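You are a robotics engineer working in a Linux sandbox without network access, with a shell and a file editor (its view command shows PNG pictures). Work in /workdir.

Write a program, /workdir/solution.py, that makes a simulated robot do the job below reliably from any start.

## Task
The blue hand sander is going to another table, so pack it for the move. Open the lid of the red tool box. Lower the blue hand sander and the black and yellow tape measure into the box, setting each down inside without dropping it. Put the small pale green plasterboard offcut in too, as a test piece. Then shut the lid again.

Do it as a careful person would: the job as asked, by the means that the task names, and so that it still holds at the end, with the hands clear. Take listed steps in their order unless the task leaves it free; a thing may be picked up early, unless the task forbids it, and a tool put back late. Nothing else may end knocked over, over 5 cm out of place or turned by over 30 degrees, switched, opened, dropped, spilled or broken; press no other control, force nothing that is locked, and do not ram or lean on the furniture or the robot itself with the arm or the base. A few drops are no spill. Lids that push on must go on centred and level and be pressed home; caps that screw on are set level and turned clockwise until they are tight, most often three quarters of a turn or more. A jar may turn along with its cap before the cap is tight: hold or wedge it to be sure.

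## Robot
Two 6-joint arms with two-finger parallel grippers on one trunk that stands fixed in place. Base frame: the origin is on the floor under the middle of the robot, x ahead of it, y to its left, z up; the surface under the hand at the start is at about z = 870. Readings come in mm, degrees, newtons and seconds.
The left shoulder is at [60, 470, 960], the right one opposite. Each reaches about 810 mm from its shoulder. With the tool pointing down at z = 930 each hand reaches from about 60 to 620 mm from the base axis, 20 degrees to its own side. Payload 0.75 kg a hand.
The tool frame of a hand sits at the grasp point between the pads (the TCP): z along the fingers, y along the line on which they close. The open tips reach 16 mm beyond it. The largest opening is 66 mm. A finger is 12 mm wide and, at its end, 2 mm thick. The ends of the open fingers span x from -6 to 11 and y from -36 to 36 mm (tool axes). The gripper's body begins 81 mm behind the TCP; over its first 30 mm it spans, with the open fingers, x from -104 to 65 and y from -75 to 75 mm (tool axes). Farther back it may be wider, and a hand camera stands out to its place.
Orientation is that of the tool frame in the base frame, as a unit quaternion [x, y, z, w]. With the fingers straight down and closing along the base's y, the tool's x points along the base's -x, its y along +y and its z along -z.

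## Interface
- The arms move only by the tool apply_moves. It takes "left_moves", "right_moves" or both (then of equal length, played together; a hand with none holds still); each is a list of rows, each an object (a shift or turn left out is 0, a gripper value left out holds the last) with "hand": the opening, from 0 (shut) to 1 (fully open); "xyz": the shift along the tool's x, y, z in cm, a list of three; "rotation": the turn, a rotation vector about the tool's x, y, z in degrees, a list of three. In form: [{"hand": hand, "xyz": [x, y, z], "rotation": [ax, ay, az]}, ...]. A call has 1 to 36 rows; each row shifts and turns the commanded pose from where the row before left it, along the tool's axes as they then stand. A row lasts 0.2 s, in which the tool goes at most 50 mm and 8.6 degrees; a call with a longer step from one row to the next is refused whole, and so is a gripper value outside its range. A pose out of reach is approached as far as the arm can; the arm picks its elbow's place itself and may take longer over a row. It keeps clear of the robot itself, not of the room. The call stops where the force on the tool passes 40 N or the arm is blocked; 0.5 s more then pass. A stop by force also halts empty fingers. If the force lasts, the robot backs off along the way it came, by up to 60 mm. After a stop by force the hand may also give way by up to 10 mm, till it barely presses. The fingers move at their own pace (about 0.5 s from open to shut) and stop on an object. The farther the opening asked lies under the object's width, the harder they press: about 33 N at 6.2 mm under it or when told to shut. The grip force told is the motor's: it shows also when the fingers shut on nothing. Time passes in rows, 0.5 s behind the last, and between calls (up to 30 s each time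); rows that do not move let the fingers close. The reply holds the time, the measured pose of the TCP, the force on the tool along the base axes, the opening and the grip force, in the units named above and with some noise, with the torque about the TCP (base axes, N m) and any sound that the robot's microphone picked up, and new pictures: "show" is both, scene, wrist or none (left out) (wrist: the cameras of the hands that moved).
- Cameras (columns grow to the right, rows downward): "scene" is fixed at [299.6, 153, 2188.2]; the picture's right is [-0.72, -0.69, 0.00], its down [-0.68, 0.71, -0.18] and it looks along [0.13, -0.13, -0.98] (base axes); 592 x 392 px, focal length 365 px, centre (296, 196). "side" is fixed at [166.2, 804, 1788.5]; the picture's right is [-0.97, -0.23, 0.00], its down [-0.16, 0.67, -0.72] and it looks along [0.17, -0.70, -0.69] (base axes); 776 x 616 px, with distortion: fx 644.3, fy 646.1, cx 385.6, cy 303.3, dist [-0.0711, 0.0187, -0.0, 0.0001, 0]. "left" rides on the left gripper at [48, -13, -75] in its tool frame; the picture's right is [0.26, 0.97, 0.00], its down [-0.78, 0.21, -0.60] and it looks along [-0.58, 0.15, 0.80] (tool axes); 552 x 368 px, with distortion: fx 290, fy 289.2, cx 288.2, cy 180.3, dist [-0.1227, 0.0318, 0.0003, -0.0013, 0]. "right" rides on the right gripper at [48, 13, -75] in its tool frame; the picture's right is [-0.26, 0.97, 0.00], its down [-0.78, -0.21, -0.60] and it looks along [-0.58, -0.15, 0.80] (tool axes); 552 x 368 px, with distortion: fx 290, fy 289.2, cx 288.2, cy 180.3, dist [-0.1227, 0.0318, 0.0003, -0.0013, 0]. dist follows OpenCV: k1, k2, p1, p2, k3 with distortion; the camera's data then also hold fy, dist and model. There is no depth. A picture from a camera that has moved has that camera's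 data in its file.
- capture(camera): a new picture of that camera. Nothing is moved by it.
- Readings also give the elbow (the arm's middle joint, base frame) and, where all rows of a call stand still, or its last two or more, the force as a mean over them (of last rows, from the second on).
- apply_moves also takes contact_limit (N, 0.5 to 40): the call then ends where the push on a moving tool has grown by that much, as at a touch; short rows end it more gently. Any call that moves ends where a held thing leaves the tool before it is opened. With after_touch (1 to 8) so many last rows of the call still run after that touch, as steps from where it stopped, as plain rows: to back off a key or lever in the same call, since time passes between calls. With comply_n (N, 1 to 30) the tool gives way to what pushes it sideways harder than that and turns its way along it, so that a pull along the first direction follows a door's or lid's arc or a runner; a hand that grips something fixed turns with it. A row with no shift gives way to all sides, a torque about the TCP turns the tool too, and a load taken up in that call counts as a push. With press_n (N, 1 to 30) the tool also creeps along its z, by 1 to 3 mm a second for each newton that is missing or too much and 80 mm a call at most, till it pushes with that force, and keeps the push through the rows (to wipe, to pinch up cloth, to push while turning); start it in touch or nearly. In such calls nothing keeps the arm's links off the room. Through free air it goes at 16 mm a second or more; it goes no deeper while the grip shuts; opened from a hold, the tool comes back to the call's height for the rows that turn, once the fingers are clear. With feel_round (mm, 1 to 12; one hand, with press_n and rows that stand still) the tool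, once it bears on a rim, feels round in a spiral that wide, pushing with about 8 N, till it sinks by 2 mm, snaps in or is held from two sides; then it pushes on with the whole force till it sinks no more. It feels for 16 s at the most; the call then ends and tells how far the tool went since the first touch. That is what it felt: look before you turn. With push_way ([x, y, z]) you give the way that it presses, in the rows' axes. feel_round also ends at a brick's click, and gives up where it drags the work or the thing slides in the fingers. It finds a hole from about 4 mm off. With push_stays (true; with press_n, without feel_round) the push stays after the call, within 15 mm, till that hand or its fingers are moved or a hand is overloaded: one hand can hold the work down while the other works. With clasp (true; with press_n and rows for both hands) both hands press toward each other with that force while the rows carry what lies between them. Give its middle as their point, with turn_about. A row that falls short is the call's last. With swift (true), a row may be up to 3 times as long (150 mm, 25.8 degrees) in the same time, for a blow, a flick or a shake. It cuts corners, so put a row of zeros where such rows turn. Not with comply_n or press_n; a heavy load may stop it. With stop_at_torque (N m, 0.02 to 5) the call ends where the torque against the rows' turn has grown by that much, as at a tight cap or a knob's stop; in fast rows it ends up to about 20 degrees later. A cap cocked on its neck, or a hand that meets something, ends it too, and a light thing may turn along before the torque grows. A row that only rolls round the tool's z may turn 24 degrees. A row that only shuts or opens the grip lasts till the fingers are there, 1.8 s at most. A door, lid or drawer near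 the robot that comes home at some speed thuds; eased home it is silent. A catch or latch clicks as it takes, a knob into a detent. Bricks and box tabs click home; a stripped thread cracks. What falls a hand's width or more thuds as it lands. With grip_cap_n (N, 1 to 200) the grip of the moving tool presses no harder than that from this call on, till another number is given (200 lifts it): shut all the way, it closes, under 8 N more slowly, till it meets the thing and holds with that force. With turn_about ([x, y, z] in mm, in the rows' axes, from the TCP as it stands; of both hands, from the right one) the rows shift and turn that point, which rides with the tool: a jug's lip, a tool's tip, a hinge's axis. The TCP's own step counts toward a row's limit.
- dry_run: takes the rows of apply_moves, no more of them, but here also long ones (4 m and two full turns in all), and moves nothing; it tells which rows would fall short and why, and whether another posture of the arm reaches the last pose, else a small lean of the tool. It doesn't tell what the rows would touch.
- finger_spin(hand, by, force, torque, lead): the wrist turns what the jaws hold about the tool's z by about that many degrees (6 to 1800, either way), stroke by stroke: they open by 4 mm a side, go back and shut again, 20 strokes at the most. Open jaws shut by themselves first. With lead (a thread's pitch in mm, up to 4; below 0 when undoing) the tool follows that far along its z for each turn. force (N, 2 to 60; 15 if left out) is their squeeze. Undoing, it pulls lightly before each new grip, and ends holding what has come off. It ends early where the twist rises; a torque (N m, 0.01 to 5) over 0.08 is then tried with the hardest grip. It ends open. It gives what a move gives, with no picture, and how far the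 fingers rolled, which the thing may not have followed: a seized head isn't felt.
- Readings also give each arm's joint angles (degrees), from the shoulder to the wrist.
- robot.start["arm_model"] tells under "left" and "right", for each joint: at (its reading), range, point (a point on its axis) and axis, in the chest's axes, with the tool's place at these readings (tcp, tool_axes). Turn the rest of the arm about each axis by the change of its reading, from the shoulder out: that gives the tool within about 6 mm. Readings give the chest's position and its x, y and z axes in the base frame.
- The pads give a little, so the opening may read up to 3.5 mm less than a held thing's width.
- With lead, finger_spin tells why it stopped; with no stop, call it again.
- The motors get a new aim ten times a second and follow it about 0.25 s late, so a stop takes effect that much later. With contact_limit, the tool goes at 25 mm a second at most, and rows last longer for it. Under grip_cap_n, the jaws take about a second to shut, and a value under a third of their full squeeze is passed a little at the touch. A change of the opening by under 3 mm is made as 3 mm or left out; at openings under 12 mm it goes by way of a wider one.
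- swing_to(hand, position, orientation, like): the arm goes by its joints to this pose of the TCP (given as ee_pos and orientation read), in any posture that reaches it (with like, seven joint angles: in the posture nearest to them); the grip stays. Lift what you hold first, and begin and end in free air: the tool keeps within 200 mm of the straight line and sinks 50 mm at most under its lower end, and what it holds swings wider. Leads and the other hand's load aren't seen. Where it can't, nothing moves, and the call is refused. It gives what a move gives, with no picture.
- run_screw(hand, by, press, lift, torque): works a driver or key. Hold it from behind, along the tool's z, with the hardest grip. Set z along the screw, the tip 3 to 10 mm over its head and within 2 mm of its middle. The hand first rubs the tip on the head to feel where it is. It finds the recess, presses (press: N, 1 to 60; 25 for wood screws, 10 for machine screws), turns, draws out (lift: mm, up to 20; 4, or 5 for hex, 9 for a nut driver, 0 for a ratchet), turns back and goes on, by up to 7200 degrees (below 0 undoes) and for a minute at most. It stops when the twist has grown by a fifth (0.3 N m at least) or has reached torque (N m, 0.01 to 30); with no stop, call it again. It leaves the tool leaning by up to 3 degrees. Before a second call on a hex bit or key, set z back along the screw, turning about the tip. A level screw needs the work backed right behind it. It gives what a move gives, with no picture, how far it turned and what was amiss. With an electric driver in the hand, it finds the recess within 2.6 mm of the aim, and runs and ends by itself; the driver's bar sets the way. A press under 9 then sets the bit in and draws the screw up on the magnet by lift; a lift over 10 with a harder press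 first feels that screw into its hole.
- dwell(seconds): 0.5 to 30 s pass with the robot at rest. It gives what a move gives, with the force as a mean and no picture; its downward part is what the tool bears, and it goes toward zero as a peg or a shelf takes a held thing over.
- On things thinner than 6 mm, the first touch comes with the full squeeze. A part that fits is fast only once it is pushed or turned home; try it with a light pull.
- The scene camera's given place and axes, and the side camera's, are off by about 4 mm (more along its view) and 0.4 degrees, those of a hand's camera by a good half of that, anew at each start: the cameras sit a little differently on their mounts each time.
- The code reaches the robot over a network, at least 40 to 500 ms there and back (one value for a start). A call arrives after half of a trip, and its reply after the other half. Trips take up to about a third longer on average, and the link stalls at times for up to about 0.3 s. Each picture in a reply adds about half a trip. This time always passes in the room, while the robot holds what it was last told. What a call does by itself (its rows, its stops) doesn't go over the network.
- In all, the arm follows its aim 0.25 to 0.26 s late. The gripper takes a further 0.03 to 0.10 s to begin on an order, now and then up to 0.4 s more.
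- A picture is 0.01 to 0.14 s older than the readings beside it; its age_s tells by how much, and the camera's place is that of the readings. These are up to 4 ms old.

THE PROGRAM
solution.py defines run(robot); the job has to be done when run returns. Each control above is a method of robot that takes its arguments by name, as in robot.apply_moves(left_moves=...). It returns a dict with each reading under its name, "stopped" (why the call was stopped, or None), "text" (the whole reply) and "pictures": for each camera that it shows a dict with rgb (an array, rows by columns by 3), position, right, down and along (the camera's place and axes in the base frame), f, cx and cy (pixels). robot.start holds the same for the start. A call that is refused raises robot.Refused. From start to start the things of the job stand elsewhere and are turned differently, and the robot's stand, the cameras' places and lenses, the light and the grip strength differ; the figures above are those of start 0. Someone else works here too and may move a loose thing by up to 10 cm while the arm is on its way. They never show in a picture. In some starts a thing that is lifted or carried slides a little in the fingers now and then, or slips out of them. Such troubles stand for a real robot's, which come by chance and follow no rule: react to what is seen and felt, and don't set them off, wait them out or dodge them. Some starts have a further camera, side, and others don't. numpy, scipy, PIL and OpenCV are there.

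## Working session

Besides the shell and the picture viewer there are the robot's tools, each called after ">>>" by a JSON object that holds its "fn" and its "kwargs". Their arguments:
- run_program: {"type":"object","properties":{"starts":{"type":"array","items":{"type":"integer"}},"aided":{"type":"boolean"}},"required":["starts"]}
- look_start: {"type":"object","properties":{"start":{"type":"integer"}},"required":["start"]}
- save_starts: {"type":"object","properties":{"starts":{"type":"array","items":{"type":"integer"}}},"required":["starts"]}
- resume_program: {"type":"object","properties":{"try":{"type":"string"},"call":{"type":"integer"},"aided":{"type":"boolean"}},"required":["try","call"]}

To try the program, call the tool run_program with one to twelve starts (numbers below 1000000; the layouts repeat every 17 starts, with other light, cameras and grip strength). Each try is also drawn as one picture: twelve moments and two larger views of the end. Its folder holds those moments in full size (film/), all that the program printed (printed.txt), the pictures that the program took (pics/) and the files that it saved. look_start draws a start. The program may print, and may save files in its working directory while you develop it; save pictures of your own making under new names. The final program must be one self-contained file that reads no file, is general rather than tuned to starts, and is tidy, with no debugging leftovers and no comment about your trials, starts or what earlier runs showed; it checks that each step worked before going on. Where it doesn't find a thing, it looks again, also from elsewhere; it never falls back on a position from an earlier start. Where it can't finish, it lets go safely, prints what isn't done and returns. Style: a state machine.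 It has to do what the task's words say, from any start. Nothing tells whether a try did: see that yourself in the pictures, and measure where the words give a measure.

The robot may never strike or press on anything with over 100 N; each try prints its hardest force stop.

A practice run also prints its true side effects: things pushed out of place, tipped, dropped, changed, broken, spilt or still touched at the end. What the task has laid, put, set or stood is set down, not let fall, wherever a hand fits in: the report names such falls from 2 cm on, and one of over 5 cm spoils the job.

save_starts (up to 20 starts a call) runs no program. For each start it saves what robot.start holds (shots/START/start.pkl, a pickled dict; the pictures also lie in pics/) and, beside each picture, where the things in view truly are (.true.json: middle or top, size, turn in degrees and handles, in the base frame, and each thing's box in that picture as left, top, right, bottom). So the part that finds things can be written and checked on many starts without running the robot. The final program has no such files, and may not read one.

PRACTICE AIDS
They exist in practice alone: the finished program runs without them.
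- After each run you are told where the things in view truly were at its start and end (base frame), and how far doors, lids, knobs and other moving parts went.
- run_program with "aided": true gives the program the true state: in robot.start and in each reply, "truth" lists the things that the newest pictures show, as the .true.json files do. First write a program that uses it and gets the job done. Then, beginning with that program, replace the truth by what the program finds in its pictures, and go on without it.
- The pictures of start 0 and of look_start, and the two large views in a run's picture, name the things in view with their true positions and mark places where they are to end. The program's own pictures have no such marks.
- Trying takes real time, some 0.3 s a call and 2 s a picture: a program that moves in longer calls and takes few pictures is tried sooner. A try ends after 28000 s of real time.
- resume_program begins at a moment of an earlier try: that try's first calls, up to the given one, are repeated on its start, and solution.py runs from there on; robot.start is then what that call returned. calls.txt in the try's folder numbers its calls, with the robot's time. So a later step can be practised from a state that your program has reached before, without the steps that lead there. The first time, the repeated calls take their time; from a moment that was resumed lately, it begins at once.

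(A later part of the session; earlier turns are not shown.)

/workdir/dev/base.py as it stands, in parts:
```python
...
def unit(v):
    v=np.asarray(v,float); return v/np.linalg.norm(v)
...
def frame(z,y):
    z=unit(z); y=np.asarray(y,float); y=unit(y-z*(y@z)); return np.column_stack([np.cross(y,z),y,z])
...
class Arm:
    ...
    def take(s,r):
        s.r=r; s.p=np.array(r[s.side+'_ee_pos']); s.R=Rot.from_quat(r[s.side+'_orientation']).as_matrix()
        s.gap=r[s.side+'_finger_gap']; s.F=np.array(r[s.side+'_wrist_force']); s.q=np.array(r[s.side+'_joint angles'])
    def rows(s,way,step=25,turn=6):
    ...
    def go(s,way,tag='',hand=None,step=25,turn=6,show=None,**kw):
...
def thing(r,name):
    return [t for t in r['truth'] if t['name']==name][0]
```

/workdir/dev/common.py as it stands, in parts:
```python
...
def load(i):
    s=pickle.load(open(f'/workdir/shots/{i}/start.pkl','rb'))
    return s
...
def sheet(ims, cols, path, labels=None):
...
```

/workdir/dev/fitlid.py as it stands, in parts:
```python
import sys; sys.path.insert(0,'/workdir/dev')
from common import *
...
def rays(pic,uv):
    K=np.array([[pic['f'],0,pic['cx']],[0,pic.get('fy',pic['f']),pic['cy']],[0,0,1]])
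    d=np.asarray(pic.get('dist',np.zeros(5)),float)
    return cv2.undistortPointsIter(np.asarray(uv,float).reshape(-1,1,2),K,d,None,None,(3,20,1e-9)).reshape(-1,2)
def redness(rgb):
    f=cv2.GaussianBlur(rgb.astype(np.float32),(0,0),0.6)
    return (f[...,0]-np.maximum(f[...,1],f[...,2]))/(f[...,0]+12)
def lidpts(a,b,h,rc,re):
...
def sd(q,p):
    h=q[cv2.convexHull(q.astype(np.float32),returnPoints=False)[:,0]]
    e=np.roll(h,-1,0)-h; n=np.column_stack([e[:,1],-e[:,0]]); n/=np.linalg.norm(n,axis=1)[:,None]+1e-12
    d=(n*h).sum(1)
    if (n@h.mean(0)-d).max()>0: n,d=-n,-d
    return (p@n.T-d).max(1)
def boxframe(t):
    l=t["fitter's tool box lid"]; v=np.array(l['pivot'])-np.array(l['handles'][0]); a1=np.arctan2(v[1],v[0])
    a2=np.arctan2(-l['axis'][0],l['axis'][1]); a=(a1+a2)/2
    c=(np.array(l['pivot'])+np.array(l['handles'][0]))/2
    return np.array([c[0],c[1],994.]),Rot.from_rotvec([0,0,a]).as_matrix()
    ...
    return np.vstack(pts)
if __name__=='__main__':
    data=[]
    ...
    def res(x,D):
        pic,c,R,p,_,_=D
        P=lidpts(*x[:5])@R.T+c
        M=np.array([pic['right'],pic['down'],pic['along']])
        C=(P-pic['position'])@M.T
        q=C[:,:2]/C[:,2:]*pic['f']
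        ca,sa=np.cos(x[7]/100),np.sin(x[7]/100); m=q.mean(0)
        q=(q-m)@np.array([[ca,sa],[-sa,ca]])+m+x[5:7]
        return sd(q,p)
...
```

View /workdir/view/a.png

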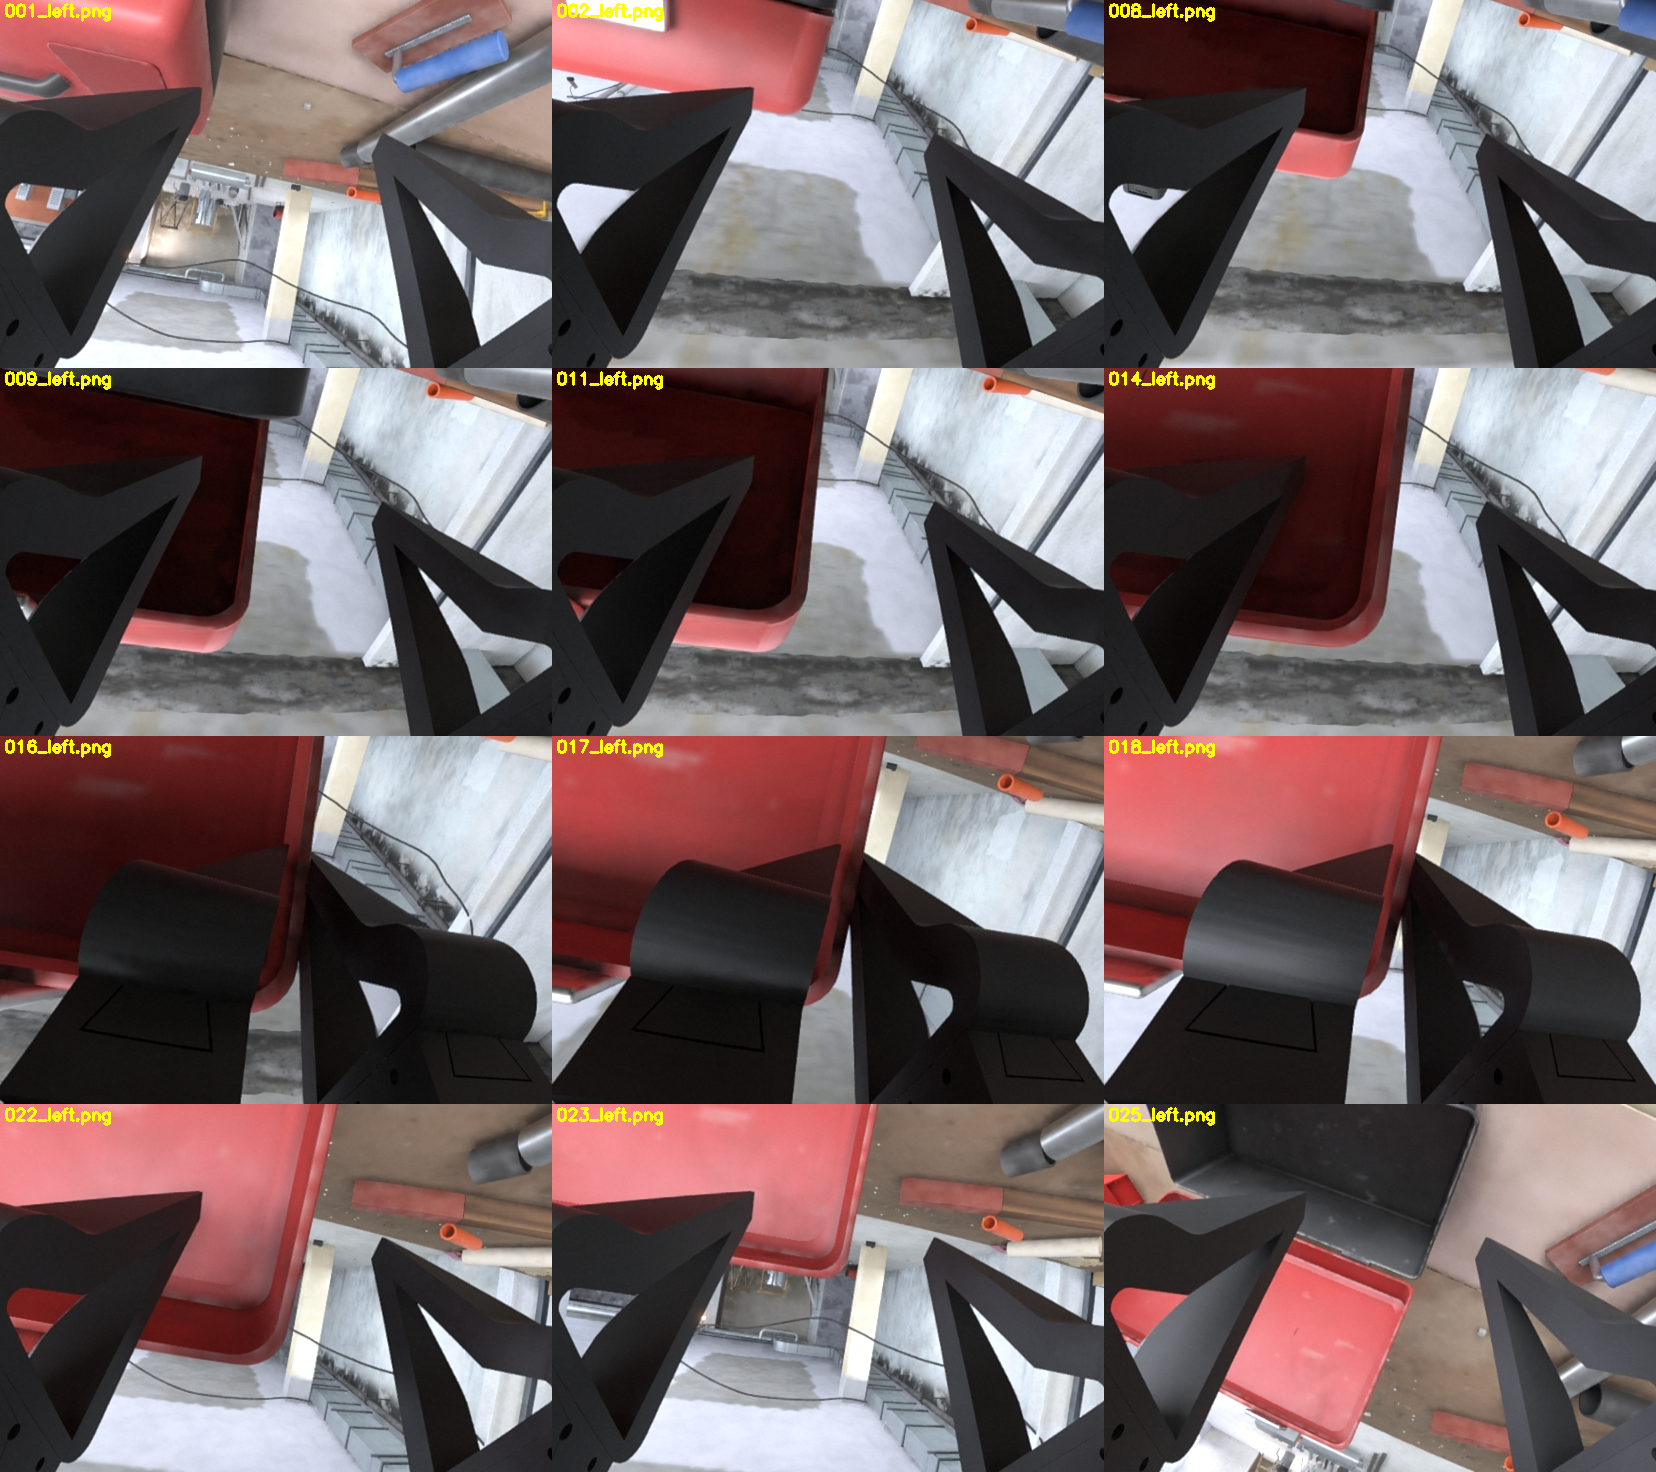

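View /workdir/view/b.png

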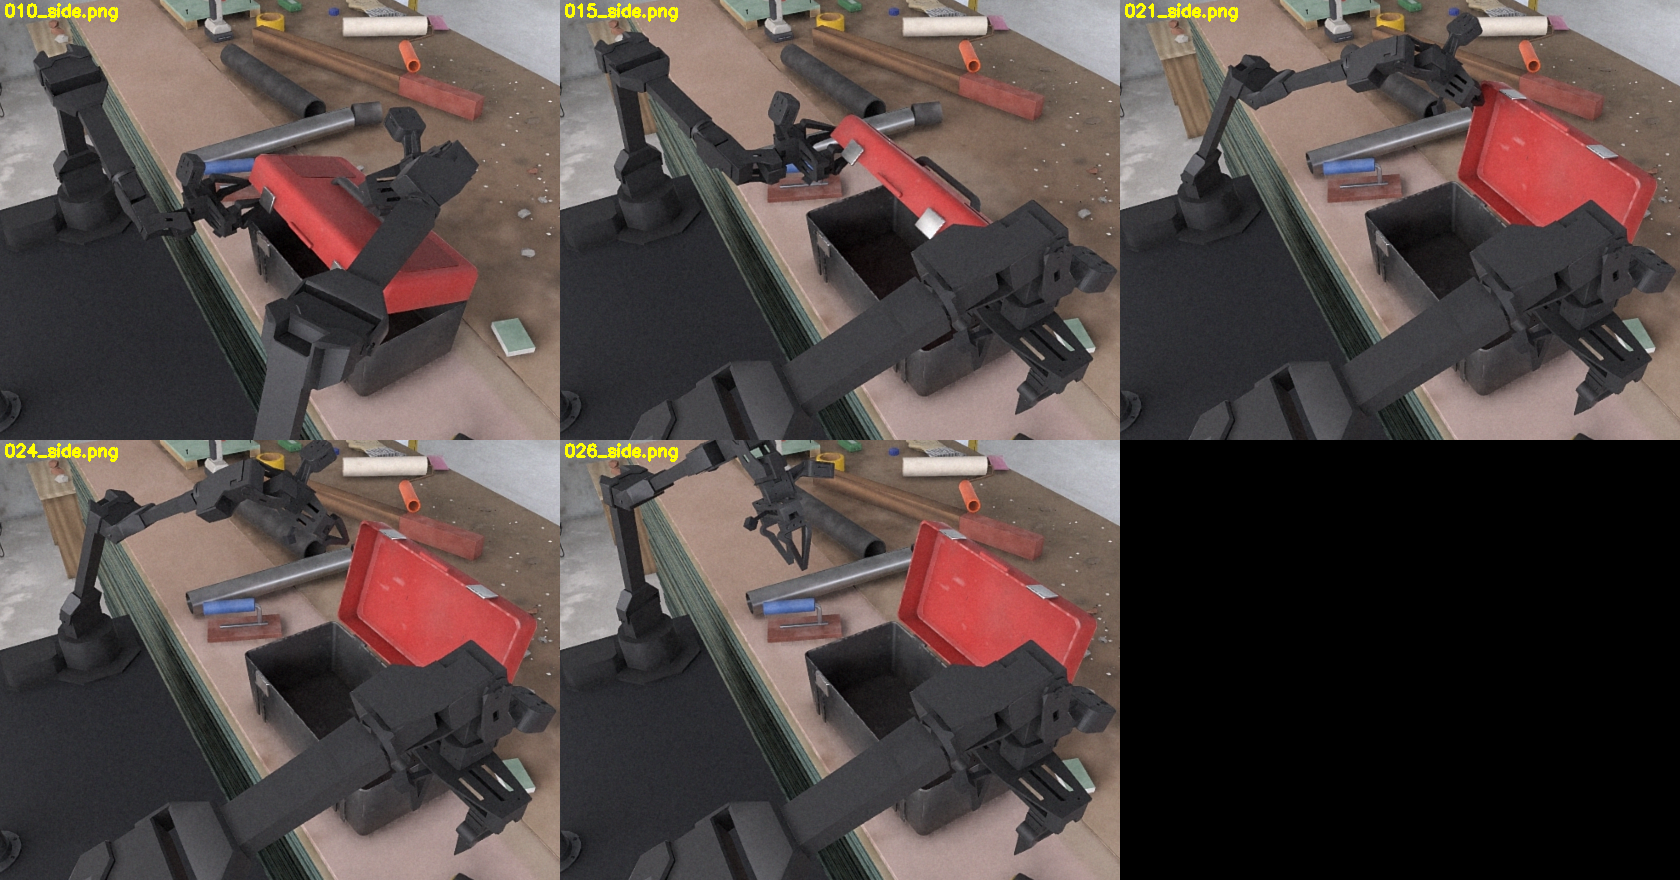

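```bash
cd /workdir
cat > dev/e4.py <<'E'
def run(robot):
    log=[]
    try: body(robot,log)
    finally: pickle.dump((robot.start,log),open('log.pkl','wb'))
def body(robot,log):
    lid=thing(robot.start,"fitter's tool box lid")
    ax=unit(lid['axis']); up=np.array([0,0,1.]); fw=np.cross(ax,up); H=np.array(lid['pivot'])
    def L(a,b,c): return H+fw*a+ax*b+up*c
    for side,s in (('right',-1),('left',1)):
        A=Arm(robot,side,log); P0,R0=A.cp,A.cR
        T=L(-107,s*90,55)
        for z,y,ds in ((-up-ax*s*0.1,fw*s*0.9+ax*0.4,(230,170,120)),(-up-ax*s*0.6,fw*s,(230,150)),(-up+fw*0.5-ax*s*0.3,ax+fw*s*0.5,(230,150,230)),(-up*0.4+fw,ax,(230,170)),(-up+fw*0.1,ax,(220,))):
            R=frame(z,y); ray=unit(R@np.array([-48,s*13,85.]))
            for d in ds:
                A.go([(T-ray*d,R)],'v',show='wrist')
        A.go([(P0,R0)],'home')
E
cat dev/base.py dev/e4.py > solution.py
python3 - <<'E'
import sys; sys.path.insert(0,'dev')
from common import *
ims=[]
for cam in('left','right'):
    m=np.mean([load(i)['pictures'][cam]['rgb'].max(2)<75 for i in range(17)],0)
    ims.append(np.dstack([(m*255).astype(np.uint8)]*3))
    print([ (load(i)['pictures'][cam]['f'],load(i)['pictures'][cam]['cx'],load(i)['pictures'][cam]['cy'],load(i)['pictures'][cam]['rgb'].shape[0]) for i in range(0,17,3)])
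sheet(ims,2,'view/a.png')
E
```

```text
[(290.0, 288.2, 180.3, 368), (290.0, 288.2, 180.3, 368), (290.0, 288.2, 180.3, 368), (290.0, 288.2, 180.3, 368), (290.0, 288.2, 180.3, 368), (290.0, 288.2, 180.3, 368)]
[(290.0, 288.2, 180.3, 368), (290.0, 288.2, 180.3, 368), (290.0, 288.2, 180.3, 368), (290.0, 288.2, 180.3, 368), (290.0, 288.2, 180.3, 368), (290.0, 288.2, 180.3, 368)]
```

>>> {"fn": "run_program", "kwargs": {"starts": [4,7,2], "aided": true}}

```text
start 4: the program ran to its end; ended at 52 s after 24 calls; force stops 0; side effects: none; picture: runs/005_start4/film.png
truly, at the start (base frame, mm): fitter's tool box lid middle [411.0, -89.0, 1037.0], turned to -0.0 degrees (shut 0.0, open 105.0); hand sander middle [391.0, 343.0, 911.0], turned -21.0 degrees; fitter's tool box middle [412.0, -89.0, 931.0], turned -87.0 degrees; tape measure middle [383.0, -456.0, 903.0], turned -154.0 degrees; plasterboard offcut middle [624.0, -307.0, 880.0], turned -107.0 degrees; steel pipe middle [527.0, 472.0, 902.0], turned -90.0 degrees
truly, at the end (base frame, mm): fitter's tool box lid middle [411.0, -89.0, 1037.0], turned to -0.0 degrees (shut 0.0, open 105.0); hand sander middle [391.0, 343.0, 911.0], turned -21.0 degrees; fitter's tool box middle [412.0, -89.0, 931.0], turned -87.0 degrees; tape measure middle [383.0, -456.0, 903.0], turned -154.0 degrees; plasterboard offcut middle [624.0, -307.0, 880.0], turned -107.0 degrees; steel pipe middle [527.0, 472.0, 902.0], turned -90.0 degrees
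truly, parts that move: fitter's tool box lid turns from 0 (shut) to 105 (open) degrees: -0 at the start, -0 to -0 on the way, -0 at the end
 at the shoulder); short by 3.0 mm and 1.0 degrees) lid -0.0 [518.0, -83.0, 994.0]
home         t=25.2 p=[ 302.  -469.3 1151.7] dp=[ 1.5  1.2 -7.1] dR=[-0.  -0.2  0. ] F=[11.4  0.3  8.4] gap=66.0 gf=0.0 stop=None lid -0.0 [518.0, -83.0, 994.0]
v            t=28.5 p=[ 321.7  179.7 1219.7] dp=[ -4.6  74.3 -17.9] dR=[ 1.5  0.6 13.1] F=[-13.5  16.3 -23.1] gap=66.0 gf=0.1 stop=None left hand out of reach, approached as far as the arm can: row 13 (row 13: joint 5 at its end (1 is at the shoulder); short by 25.0 mm and 4.0 degrees) lid -0.0 [518.0, -83.0, 994.0]
v            t=29.9 p=[ 345.1  156.7 1167.7] dp=[ -1.9  78.7 -20.7] dR=[ 1.5  0.6 12.5] F=[ 6.8 -9.1 11.1] gap=66.0 gf=0.0 stop=None lid -0.0 [518.0, -83.0, 994.0]
v            t=31.2 p=[ 365.   139.4 1130.9] dp=[  0.7  84.2 -16.5] dR=[ 1.1  0.2 12.5] F=[ 2.2 -4.   8.2] gap=66.0 gf=0.0 stop=None lid -0.0 [518.0, -83.0, 994.0]
v            t=33.4 p=[ 338.5  276.8 1140.7] dp=[-25.1  80.3 -20.9] dR=[ 1.9  1.2 12.5] F=[11.5 -5.2  8.6] gap=66.0 gf=0.1 stop=None lid -0.0 [518.0, -83.0, 994.0]
v            t=34.9 p=[ 361.6  217.  1103.2] dp=[-16.7  88.7 -19.2] dR=[ 1.5  0.7 12.4] F=[-10.1   8.   -7. ] gap=66.0 gf=0.0 stop=None lid -0.0 [518.0, -83.0, 994.0]
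v            t=37.9 p=[ 221.4  108.4 1143.9] dp=[  5.9  51.3 -21.3] dR=[ 1.3  0.2 12.2] F=[ -2.4  13.5 -10.1] gap=66.0 gf=0.1 stop=None lid -0.0 [518.0, -83.0, 994.0]
v            t=39.4 p=[ 290.3  104.1 1108.9] dp=[  8.6  66.7 -15.9] dR=[ 0.8  0.1 12.7] F=[ 0.1 -2.2  7.1] gap=66.0 gf=0.0 stop=None lid -0.0 [518.0, -83.0, 994.0]
v            t=41.0 p=[ 223.2  104.  1130.4] dp=[  7.7  46.9 -34.8] dR=[ 3.2  0.6 12.5] F=[ 1.   0.4 -8.7] gap=66.0 gf=0.1 stop=None lid -0.0 [518.0, -83.0, 994.0]
v            t=43.3 p=[211.2   5.6 994.8] dp=[ 29.1  49.  -23.8] dR=[ 1.9  0.8 12.2] F=[ 2.3 19.7 -0.7] gap=66.0 gf=0.0 stop=None lid -0.0 [518.0, -83.0, 994.0]
v            t=44.6 p=[263.1  26.3 989.9] dp=[ 22.7  58.3 -36.7] dR=[ 3.3  0.2 12.7] F=[ -0.9 -22.4  -3.1] gap=66.0 gf=0.1 stop=None lid -0.0 [518.0, -83.0, 994.0]
v            t=47.0 p=[ 289.7   28.7 1135.6] dp=[  7.5  64.8 -91.7] dR=[  5.1 -21.1  12.2] F=[-1.5  3.9 -0.5] gap=66.0 gf=0.0 stop=None left hand out of reach, approached as far as the arm can: row 8 (row 8: the arm is stretched; short by 14.0 mm and 4.0 degrees) lid -0.0 [518.0, -83.0, 994.0]
home         t=52.0 p=[ 221.3  533.4 1099.8] dp=[-78.9  63.2 -57.9] dR=[  4.6 -21.   12.1] F=[1.3 0.4 7.6] gap=66.0 gf=0.2 stop=None lid -0.0 [518.0, -83.0, 994.0]

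start 7: the program ran to its end; ended at 50 s after 24 calls; force stops 2, the hardest at 40 N; side effects: none; picture: runs/005_start7/film.png
truly, at the start (base frame, mm): fitter's tool box lid middle [372.0, -100.0, 1037.0], turned to -0.0 degrees (shut 0.0, open 105.0); hand sander middle [359.0, 277.0, 911.0], turned 45.0 degrees; fitter's tool box middle [373.0, -100.0, 931.0], turned -89.0 degrees; tape measure middle [293.0, -348.0, 903.0], turned 26.0 degrees; plasterboard offcut middle [650.0, -468.0, 880.0], turned 27.0 degrees; steel pipe middle [477.0, 472.0, 902.0], turned -90.0 degrees
truly, at the end (base frame, mm): fitter's tool box lid middle [372.0, -100.0, 1037.0], turned to -0.0 degrees (shut 0.0, open 105.0); hand sander middle [359.0, 277.0, 911.0], turned 45.0 degrees; fitter's tool box middle [373.0, -100.0, 931.0], turned -89.0 degrees; tape measure middle [293.0, -348.0, 903.0], turned 26.0 degrees; plasterboard offcut middle [650.0, -468.0, 880.0], turned 27.0 degrees; steel pipe middle [477.0, 472.0, 902.0], turned -90.0 degrees
truly, parts that move: fitter's tool box lid turns from 0 (shut) to 105 (open) degrees: -0 at the start, -0 to -0 on the way, -0 at the end
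 hardest at 40 N stopped in row 3 (left hand): the force on the tool passed its limit at 40 N (the readings are from after the stop); the commanded pose is now the measured one lid -0.0 [479.0, -99.0, 994.0]
v            t=30.1 p=[ 326.9   81.6 1182.4] dp=[-5.5 34.9 35. ] dR=[-4.  -2.7  5. ] F=[ 4.3 -6.  -8.5] gap=66.0 gf=0.0 stop=None left hand out of reach, approached as far as the arm can: row 3 (row 3: joint 5 at its end (1 is at the shoulder); short by 24.0 mm and 2.0 degrees) stops so far: 2, the hardest at 40 N lid -0.0 [479.0, -99.0, 994.0]
v            t=32.3 p=[ 315.1  232.5 1192.2] dp=[-23.7  44.6  30.6] dR=[-1.3 -0.6  4.4] F=[11.3 -8.3 12.3] gap=66.0 gf=0.0 stop=None stops so far: 2, the hardest at 40 N lid -0.0 [479.0, -99.0, 994.0]
v            t=33.7 p=[ 327.3  169.1 1158.2] dp=[-22.7  50.1  35.8] dR=[-1.8 -1.   4.5] F=[-10.    9.3 -10.3] gap=66.0 gf=0.0 stop=None stops so far: 2, the hardest at 40 N lid -0.0 [479.0, -99.0, 994.0]
v            t=36.5 p=[ 167.    93.2 1200. ] dp=[-16.9  37.2  34.8] dR=[-1.5 -1.4  3.8] F=[  0.5  14.3 -13.3] gap=66.0 gf=0.1 stop=None stops so far: 2, the hardest at 40 N lid -0.0 [479.0, -99.0, 994.0]
v            t=37.9 p=[ 233.    72.5 1167.8] dp=[-16.   39.5  43. ] dR=[-2.4 -1.6  4.6] F=[-0.1 -2.5  7.1] gap=66.0 gf=0.0 stop=None stops so far: 2, the hardest at 40 N lid -0.0 [479.0, -99.0, 994.0]
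v            t=39.3 p=[ 166.9   85.4 1188.7] dp=[-17.   29.4  23.5] dR=[ 0.  -1.6  4.3] F=[ 1.3  2.1 -9.5] gap=66.0 gf=0.1 stop=None stops so far: 2, the hardest at 40 N lid -0.0 [479.0, -99.0, 994.0]
v            t=41.5 p=[ 141.3  -12.8 1054.4] dp=[-4.2 29.9 35.8] dR=[-1.1 -1.1  4.1] F=[ 5.7 20.2 -4.3] gap=66.0 gf=0.1 stop=None stops so far: 2, the hardest at 40 N lid -0.0 [479.0, -99.0, 994.0]
v            t=42.8 p=[ 194.5   -6.  1050.8] dp=[-9.8 28.2 24.2] dR=[-0.2 -1.5  4.4] F=[ -3.1 -23.2   1.1] gap=66.0 gf=0.2 stop=None stops so far: 2, the hardest at 40 N lid -0.0 [479.0, -99.0, 994.0]
v            t=44.8 p=[ 215.5   -0.3 1170.9] dp=[-30.3  40.1 -56.4] dR=[  0.  -30.8   4.4] F=[-2.6 16.6 -7.6] gap=66.0 gf=0.0 stop=None left hand out of reach, approached as far as the arm can: row 6 (row 6: the arm is stretched; short by 3.0 mm and 1.0 degrees) stops so far: 2, the hardest at 40 N lid -0.0 [479.0, -99.0, 994.0]
home         t=49.6 p=[ 258.7  515.  1126.7] dp=[-41.7  45.2 -30.6] dR=[ -1.  -31.    4.6] F=[-0.3 -1.6  4. ] gap=66.0 gf=0.1 stop=None stops so far: 2, the hardest at 40 N lid -0.0 [479.0, -99.0, 994.0]

start 2: the program ran to its end; ended at 51 s after 24 calls; force stops 0; side effects: none; picture: runs/005_start2/film.png
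truly, at the start (base frame, mm): fitter's tool box lid middle [418.0, -46.0, 1037.0], turned to -0.0 degrees (shut 0.0, open 105.0); hand sander middle [390.0, 271.0, 911.0], turned 173.0 degrees; fitter's tool box middle [419.0, -46.0, 931.0], turned -91.0 degrees; tape measure middle [502.0, -336.0, 903.0], turned 57.0 degrees; plasterboard offcut middle [617.0, -373.0, 880.0], turned 143.0 degrees; steel pipe middle [527.0, 522.0, 902.0], turned -90.0 degrees
truly, at the end (base frame, mm): fitter's tool box lid middle [418.0, -46.0, 1037.0], turned to -0.0 degrees (shut 0.0, open 105.0); hand sander middle [390.0, 271.0, 911.0], turned 173.0 degrees; fitter's tool box middle [419.0, -46.0, 931.0], turned -91.0 degrees; tape measure middle [502.0, -336.0, 903.0], turned 57.0 degrees; plasterboard offcut middle [617.0, -373.0, 880.0], turned 143.0 degrees; steel pipe middle [527.0, 522.0, 902.0], turned -90.0 degrees
truly, parts that move: fitter's tool box lid turns from 0 (shut) to 105 (open) degrees: -0 at the start, -0 to -0 on the way, -0 at the end
 by 20.0 mm and 6.0 degrees) lid -0.0 [525.0, -48.0, 994.0]
home         t=24.9 p=[ 305.8 -470.3 1136.5] dp=[  5.   -0.3 -21.6] dR=[-0.1 -5.4  0. ] F=[ 9.9  1.4 10.1] gap=66.1 gf=0.0 stop=None lid -0.0 [525.0, -48.0, 994.0]
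v            t=28.1 p=[ 340.1  210.8 1223.5] dp=[ -8.8  55.7 -14.1] dR=[ 1.3  0.1 12.2] F=[-12.6  13.2 -21.7] gap=66.1 gf=0.1 stop=None left hand out of reach, approached as far as the arm can: row 12 (row 12: joint 5 at its end (1 is at the shoulder); short by 11.0 mm and 2.0 degrees) lid -0.0 [525.0, -48.0, 994.0]
v            t=29.4 p=[ 363.5  187.1 1174.1] dp=[ -3.9  60.9 -14.3] dR=[ 1.1  0.4 12.1] F=[ 5.4 -2.9  9.9] gap=66.1 gf=0.2 stop=None lid -0.0 [525.0, -48.0, 994.0]
v            t=30.7 p=[ 383.4  167.1 1135.2] dp=[  0.6  65.1 -12.2] dR=[ 0.8  0.2 12.1] F=[ 2.4 -0.5  7.5] gap=66.1 gf=0.1 stop=None lid -0.0 [525.0, -48.0, 994.0]
v            t=32.6 p=[ 369.7  304.5 1139. ] dp=[-23.7  61.5 -22.6] dR=[ 1.8  1.2 12. ] F=[13.  -4.5  7.6] gap=66.1 gf=0.2 stop=None lid -0.0 [525.0, -48.0, 994.0]
v            t=34.1 p=[ 386.1  243.3 1108.7] dp=[-16.5  69.5 -13.7] dR=[ 0.9  0.2 11.9] F=[-4.3  3.1  0.5] gap=66.1 gf=0.0 stop=None lid -0.0 [525.0, -48.0, 994.0]
v            t=37.2 p=[ 234.   150.5 1147.8] dp=[ -0.7  34.7 -17.4] dR=[ 1.5  0.1 11.5] F=[ -1.9  11.8 -10. ] gap=66.1 gf=0.0 stop=None lid -0.0 [525.0, -48.0, 994.0]
v            t=38.7 p=[ 300.4  138.7 1111.4] dp=[  1.3  47.9 -13.4] dR=[ 0.9  0.  12. ] F=[-1.3 -0.6  6.9] gap=66.1 gf=0.0 stop=None lid -0.0 [525.0, -48.0, 994.0]
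v            t=40.2 p=[ 235.5  145.6 1136.1] dp=[  0.8  29.8 -29.1] dR=[ 3.1  0.6 11.8] F=[ 2.9 -2.7 -7.7] gap=66.1 gf=0.1 stop=None lid -0.0 [525.0, -48.0, 994.0]
v            t=42.5 p=[214.9  52.6 998. ] dp=[ 21.6  34.3 -20.6] dR=[ 1.8  0.4 11.6] F=[ 3.  16.3  0. ] gap=66.1 gf=0.0 stop=None lid -0.0 [525.0, -48.0, 994.0]
v            t=43.9 p=[269.2  65.7 992.7] dp=[ 16.8  40.7 -33.9] dR=[ 3.   0.1 11.8] F=[ -0.2 -18.7  -3.4] gap=66.1 gf=0.1 stop=None lid -0.0 [525.0, -48.0, 994.0]
v            t=46.4 p=[ 303.9   64.1 1165.6] dp=[ 10.2  46.5 -61.7] dR=[  2.7 -13.4  11.4] F=[-4.5  7.5 -3.2] gap=66.1 gf=0.0 stop=None left hand out of reach, approached as far as the arm can: row 9 (row 9: joint 5 at its end (1 is at the shoulder); short by 6.0 mm and 2.0 degrees) lid -0.0 [525.0, -48.0, 994.0]
home         t=51.1 p=[ 233.4  512.4 1106.1] dp=[-66.8  42.8 -52.3] dR=[  1.9 -12.2  11.5] F=[ 8.1 -0.3  8.4] gap=66.1 gf=0.0 stop=None lid -0.0 [525.0, -48.0, 994.0]
```

View /workdir/view/a.png

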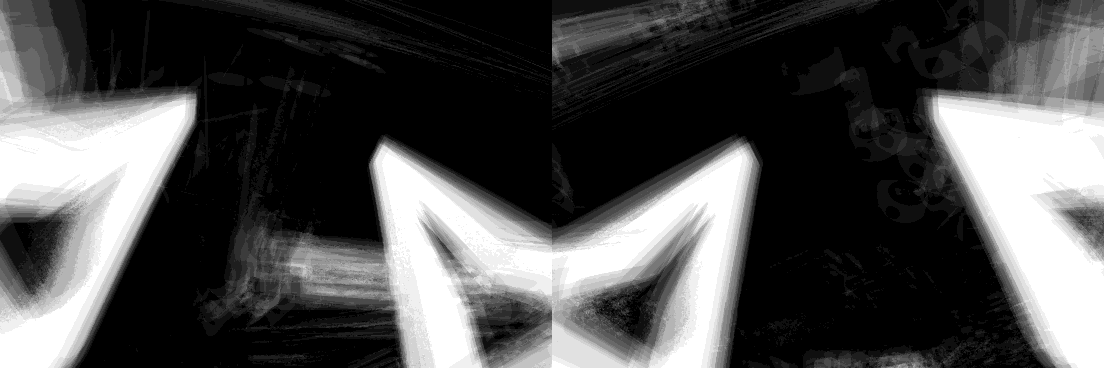

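```bash
cd /workdir
cat > dev/calib.py <<'E'
import sys; sys.path.insert(0,'/workdir/dev')
from fitlid import *
def fingermask(side):
    m=np.zeros((368,552),np.uint8)
    if side=='left':
        polys=[[(0,110),(203,86),(203,128),(90,368),(0,368)],[(362,162),(382,130),(470,190),(552,228),(552,368),(390,368)]]
    else:
        polys=[[(552,104),(372,86),(372,126),(488,368),(552,368)],[(214,162),(194,130),(100,185),(0,226),(0,368),(180,368)]]
    for p in polys: cv2.fillPoly(m,[np.array(p)],1)
    return cv2.dilate(m,np.ones((11,11),np.uint8))>0
def edgepts(score,thr,block):
    m=(score>thr)&~block
    n,lab,st,_=cv2.connectedComponentsWithStats(m.astype(np.uint8))
    m=np.isin(lab,[k for k in range(1,n) if st[k,4]>1500]); m=ndi.binary_fill_holes(m)
    pts=[]
    for ax in (0,1):
        a=m[:-1] if ax==0 else m[:,:-1]; b=m[1:] if ax==0 else m[:,1:]
        yy,xx=np.nonzero(a!=b); y1,x1=yy+(ax==0),xx+(ax==1); s0=score[yy,xx]; s1=score[y1,x1]
        f=np.clip((thr-s0)/(s1-s0+1e-9),0,1); ok=~block[yy,xx]&~block[y1,x1]
        pts.append(np.column_stack([xx+f*(ax==1),yy+f*(ax==0)])[ok])
    return np.vstack(pts)
P0=lidpts(198,102,55,12,15)
def fit(pic,side,c,R,tcp,P0=P0):
    uv=edgepts(redness(pic['rgb']),0.36,fingermask(side))[::2]
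    p=rays(pic,uv)*pic['f']; M=np.array([pic['right'],pic['down'],pic['along']])
    P=P0@R.T+c
    def cam(x):
        D=Rot.from_rotvec(np.radians(x[3:])).as_matrix()
        return D@M.T, tcp+x[:3]+D@(pic['position']-tcp)
    def res(x):
        Rc,t=cam(x); C=(P-t)@Rc; C[:,2]=np.maximum(C[:,2],10)
        return sd(C[:,:2]/C[:,2:]*pic['f'],p)
    x=np.zeros(6)
    for fs in (20,8,3,1,0.7):
        def f(x):
            r=res(x); return np.r_[np.sign(r)*np.sqrt(np.log1p((r/fs)**2)),x[:3]/4,x[3:]/1.5]
        x=least_squares(f,x,max_nfev=30).x
    Rc,t=cam(x); im=pic['rgb'].copy(); r=res(x)
    for (u,v),e in zip(uv.astype(int),r): im[v,u]=(0,255,0) if abs(e)<1 else (0,0,255)
    return x,np.mean(abs(r)<1),im
if __name__=='__main__':
  for d in sys.argv[1:]:
    st,log=pickle.load(open(d+'/log.pkl','rb')); ims=[]
    c,R=boxframe({t['name']:t for t in st['truth']})
    for tag,side,r in log:
        if side not in r['pictures']: continue
        x,q,im=fit(r['pictures'][side],side,c,R,np.array(r[side+'_ee_pos']))
        Rt=Rot.from_quat(r[side+'_orientation']).as_matrix()
        print(side[0],np.round(np.delete(r[side+'_joint angles'],2)).astype(int),'dp',np.round(x[:3],1),'dR',np.round(x[3:],1),'tool',np.round(Rt.T@x[3:],1),f'{q:.2f}'); ims.append(cv2.resize(im,None,fx=.6,fy=.6,interpolation=cv2.INTER_AREA))
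    sheet(ims,5,'/workdir/view/a.png',list(range(len(ims)))); print()
E
python3 dev/calib.py runs/005_start2 runs/005_start7 runs/005_start4
```

```text
r [ 36  11  40   5 126 -25] dp [-1.7 -0.4 -3.3] dR [ 1.8 -0.5  3. ] tool [-0.6 -1.7 -3. ] 0.85
r [ 38  11  49   5 116 -25] dp [-5.1  1.9  0.2] dR [ 1.5 -0.8  2.7] tool [-0.2 -1.6 -2.8] 0.91
r [ 39  14  54   4 108 -24] dp [-4.6  1.1 -0. ] dR [ 1.7 -0.7  2.8] tool [-0.3 -1.7 -2.8] 0.93
r [  7  -5  82  30  97 -76] dp [-2.8 -0.3  0.9] dR [ 1.1 -2.2  1.9] tool [ 0.9 -1.2 -2.8] 0.89
r [ 17  -3  86  29  86 -71] dp [-1.9 -0.1  1.2] dR [ 1.4 -1.9  1.9] tool [ 0.6 -1.4 -2.6] 0.85
r [ 70 -22  97 -19  81  43] dp [-6.   4.2  0.7] dR [ 0.3 -0.5  2.5] tool [-1.3 -0.5 -2.2] 0.47
r [ 60 -14  98 -16  70  36] dp [-5.9  2.7 -2.1] dR [ 0.3 -1.6  2.6] tool [-1.  -1.5 -2.5] 0.51
r [ 70 -20  97 -20  81  43] dp [-5.9  3.8 -0. ] dR [ 0.5 -0.6  2.6] tool [-1.4 -0.7 -2.2] 0.47
r [ 98  11 110 -67  87 121] dp [ 2.6 10.9 -3.6] dR [-4.8  0.1 12.4] tool [-9.7 -0.2 -9.1] 0.30
r [ 90  10 111 -71  80 118] dp [ 4.9  9.8 -2.9] dR [-3.9 -0.7  6.3] tool [-4.4 -1.  -5.9] 0.39
r [ 64  26  23 -14 125  56] dp [-1.8  6.4  2.7] dR [0.5 0.8 2.8] tool [-1.1  0.8 -2.6] 0.52
l [ 41  15  36   3 125 -12] dp [11.8  7.7 -8.1] dR [-0.8  1.  -2.2] tool [ 1.5 -0.   2.1] 0.46
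l [ 42  15  47   3 114 -12] dp [ -1.3   3.3 -11.6] dR [-0.1 -2.2 -1.4] tool [-1.7 -1.3  1.6] 0.34
l [ 42  18  51   3 107 -12] dp [-5.1  3.  -4.4] dR [ 0.9 -2.3 -1.5] tool [-2.3 -0.5  1.7] 0.51
l [ 13 -10  91  27  88 -64] dp [ -3.7  -2.8 -17.8] dR [-1.9 -8.7  7.4] tool [-10.7  -3.6  -2.4] 0.29
l [ 23  -5  92  25  77 -59] dp [-22.8  20.9 -11.8] dR [-7.  -7.6  5.3] tool [-8.  -8.3 -1.5] 0.39
l [ 74 -10  90 -24  84  56] dp [6.1 0.5 5.6] dR [ 2.3 -0.4 -2. ] tool [-1.   0.3  2.9] 0.54
l [ 64  -5  91 -22  73  50] dp [-9.2  0.4  5.9] dR [ 2.2 -1.1 -1.5] tool [-1.3 -0.4  2.5] 0.75
l [ 74  -9  90 -24  84  56] dp [ 6.3 -1.3  2.5] dR [ 2.4 -0.9 -1.6] tool [-1.5 -0.2  2.7] 0.59
l [ 93  26  90 -64  93 117] dp [ 0.4  1.4 10.8] dR [ 2.7  2.  -1.6] tool [0.4 1.5 3.4] 0.70
l [ 86  25  94 -67  87 116] dp [-3.  -0.5 11.3] dR [ 2.9  6.1 -1.7] tool [0.4 5.4 4.5] 0.56
l [ 67  37  14 -23 124  63] dp [ 6.2 39.8 13.6] dR [-14.    0.6  -1. ] tool [13.3  3.1 -3.4] 0.27

r [ 32  -4  59   5 122 -31] dp [5.1 1.3 3.1] dR [1.4 2.  0. ] tool [-2.4 -0.5  0.2] 0.89
r [ 35  -4  68   4 112 -30] dp [-2.5  2.7  5.4] dR [ 1.   1.  -0.4] tool [-1.3 -0.5  0.5] 0.90
r [ 36  -1  74   4 103 -29] dp [-4.6  0.5  4.2] dR [ 1.3  0.4 -0.2] tool [-0.8 -1.   0.2] 0.91
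r [ -4 -12  89  31 103 -87] dp [-4.9 -1.9  3.9] dR [ 1.3 -0.3 -0.6] tool [ 0.6 -1.3  0.4] 0.90
r [  9 -12  96  30  90 -80] dp [-4.7 -3.   4.3] dR [ 1.4  0.  -0.8] tool [ 0.4 -1.4  0.7] 0.83
r [ 76 -35 107 -21  86  45] dp [-6.8  2.5  0.6] dR [0.7 0.2 0.3] tool [-0.8 -0.1  0.1] 0.45
r [ 61 -28 109 -16  72  34] dp [-6.7  1.  -0.3] dR [ 0.8 -0.3  0.1] tool [-0.5 -0.7  0.2] 0.48
r [ 76 -34 106 -21  86  45] dp [-6.7  2.9 -1.1] dR [ 0.6 -0.2  0.1] tool [-0.4 -0.4  0.1] 0.45
r [108   2 122 -62  92 127] dp [ 2.1 30.2 -4. ] dR [-2.  -0.9 10.1] tool [-8.6 -1.  -5.6] 0.19
r [ 98   0 125 -68  85 123] dp [ 3.5 11.4 -4.7] dR [-0.9 -1.5  6.3] tool [-5.5 -1.7 -3.1] 0.26
r [ 62  10  44  -7 124  58] dp [2.6 6.5 6.1] dR [0.5 1.2 0.1] tool [-0.5  1.2 -0. ] 0.55
l [ 51  17  34   2 124  -1] dp [  3.5  16.  -10.2] dR [ 1.3 -0.5  3.5] tool [-1.5  0.7 -3.4] 0.44
l [ 53  24  26   3 123  -3] dp [ -4.1  13.6 -10.5] dR [ 2.2 -2.4  3.8] tool [-3.6  0.4 -3.4] 0.32
l [ 54  35  12   3 124  -4] dp [-6.9 23.2  2.1] dR [-0.1 -0.2  3.2] tool [-0.7 -0.2 -3.1] 0.40
l [ 28 -12  84  26  89 -53] dp [-12.6  22.  -10.7] dR [ 1.  -0.6  2.3] tool [-1.8  1.  -1.6] 0.64
l [ 37  -6  84  24  79 -48] dp [ -0.1  18.3 -17.6] dR [-0.8 -0.3  1. ] tool [-0.8 -0.8 -0.7] 0.57
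l [ 88  -2  71 -28  93  59] dp [ 9.5  7.1 14.3] dR [ 1.9 -0.2  2.9] tool [-3.1  0.5 -1.5] 0.54
l [ 78   1  74 -24  83  54] dp [-57.4   8.4  43.3] dR [ 1.3 -0.3  2.2] tool [-2.3  0.1 -1.1] 0.67
l [ 88   0  71 -28  93  60] dp [ 9.   6.6 14.5] dR [ 1.6 -0.3  2.8] tool [-2.8  0.3 -1.5] 0.51
l [102  33  68 -66 101 107] dp [ 2.3 -6.4 10.1] dR [-1.6 -3.6  0.5] tool [ 0.3 -3.4 -1.9] 0.50
l [ 96  30  73 -68  95 106] dp [ 1.1 -1.9 -2.2] dR [ -0.7 -11.7   3. ] tool [ -2.2 -11.6  -2.6] 0.60
l [ 86  38  18 -42 116  69] dp [-2.7 18.8  4.2] dR [-3.6 -0.9  4.2] tool [ 0.5 -0.7 -5.5] 0.29

r [ 28   7  45   6 125 -37] dp [ 1.2 -0.6 -4.1] dR [0.8 0.3 5.4] tool [-1.1 -0.4 -5.4] 0.91
r [ 31   7  55   5 115 -36] dp [-4.9  3.2  3.4] dR [ 0.1 -0.2  5. ] tool [-0.3 -0.  -5. ] 0.80
r [ 33   9  61   5 107 -35] dp [1.  0.1 0.9] dR [0.9 0.9 5.4] tool [-1.6 -0.3 -5.3] 0.82
r [ -2  -1  77  32 104 -87] dp [-0.5  2.9  1.5] dR [ 1.4 -2.3  4.9] tool [-0.4 -1.3 -5.4] 0.80
r [  9  -1  83  31  93 -82] dp [-1.  -0.5  0. ] dR [ 1.9 -2.8  5.1] tool [-0.1 -1.7 -5.9] 0.85
r [ 60 -31 105 -13  80  28] dp [ 3.6 -0.8  1. ] dR [-1.6  0.1  4.8] tool [-1.2  1.  -4.8] 0.52
r [ 50 -23 105  -9  69  21] dp [ 1.7 -2.5 -4.3] dR [-1.4 -1.5  4.8] tool [-0.7 -0.5 -5.2] 0.45
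r [ 60 -31 105 -13  80  29] dp [ 3.3 -0.  -0.8] dR [-1.7 -0.3  4.5] tool [-0.8  0.7 -4.7] 0.51
r [101  -1 125 -68  84 124] dp [12.9 24.2 -2.4] dR [-5.2 -2.7 14. ] tool [-11.   -2.6 -10.1] 0.33
r [ 90  -2 126 -73  76 120] dp [ 2.6 22.4 -2.6] dR [-5.  -3.1  2.8] tool [-0.6 -2.9 -5.8] 0.53
r [ 57  16  34  -7 125  49] dp [ 1.7 -5.6 -5.5] dR [-0.7 -0.   5.6] tool [ 0.1 -0.  -5.6] 0.52
l [ 47  17  33   2 126  -1] dp [-7.4  0.5 -0.3] dR [-1.1 -0.7  0.5] tool [ 0.1 -1.4 -0.4] 0.36
l [ 47  17  46   2 114  -2] dp [-9.1 -1.5  3.3] dR [-0.4 -1.2  1. ] tool [-0.8 -1.1 -0.9] 0.38
l [ 46  19  50   2 107  -3] dp [-6.4  2.4  8.5] dR [-0.6  0.2  0.5] tool [ 0.5 -0.4 -0.5] 0.47
l [ 21 -15  96  23  82 -52] dp [-10.8  19.2 -18.1] dR [-10.6  -1.    1.6] tool [  1.  -10.5  -2.3] 0.49
l [ 30  -8  96  21  72 -47] dp [-14.6  19.9 -22.5] dR [-15.7  -2.4   4.2] tool [ -0.3 -15.8  -4.5] 0.48
l [ 79  -2  81 -27  88  65] dp [-1.2  4.9  5.3] dR [-0.2  2.3  0.6] tool [ 0.3  2.2 -0.8] 0.41
l [ 69   2  84 -25  78  59] dp [-48.1  -1.3  -9. ] dR [ 0.6 -5.   1.5] tool [-2.1 -4.8 -0.4] 0.55
l [ 79   0  81 -27  88  65] dp [-0.6  0.   2.4] dR [0.3 1.8 1.6] tool [-0.7  1.9 -1.4] 0.46
l [ 93  38  70 -63 100 112] dp [-4.6  2.5  7.5] dR [-0.9  6.   2.6] tool [-2.5  6.1 -0.2] 0.55
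l [ 87  35  76 -65  95 112] dp [-14.5  -1.3   5.7] dR [-1.1 10.6  3. ] tool [-3.  10.6  0.8] 0.63
l [ 73  41  15 -32 120  71] dp [-1.4  8.8 -2.5] dR [-1.7 -0.  -1.4] tool [2.1 0.4 0.5] 0.59
```

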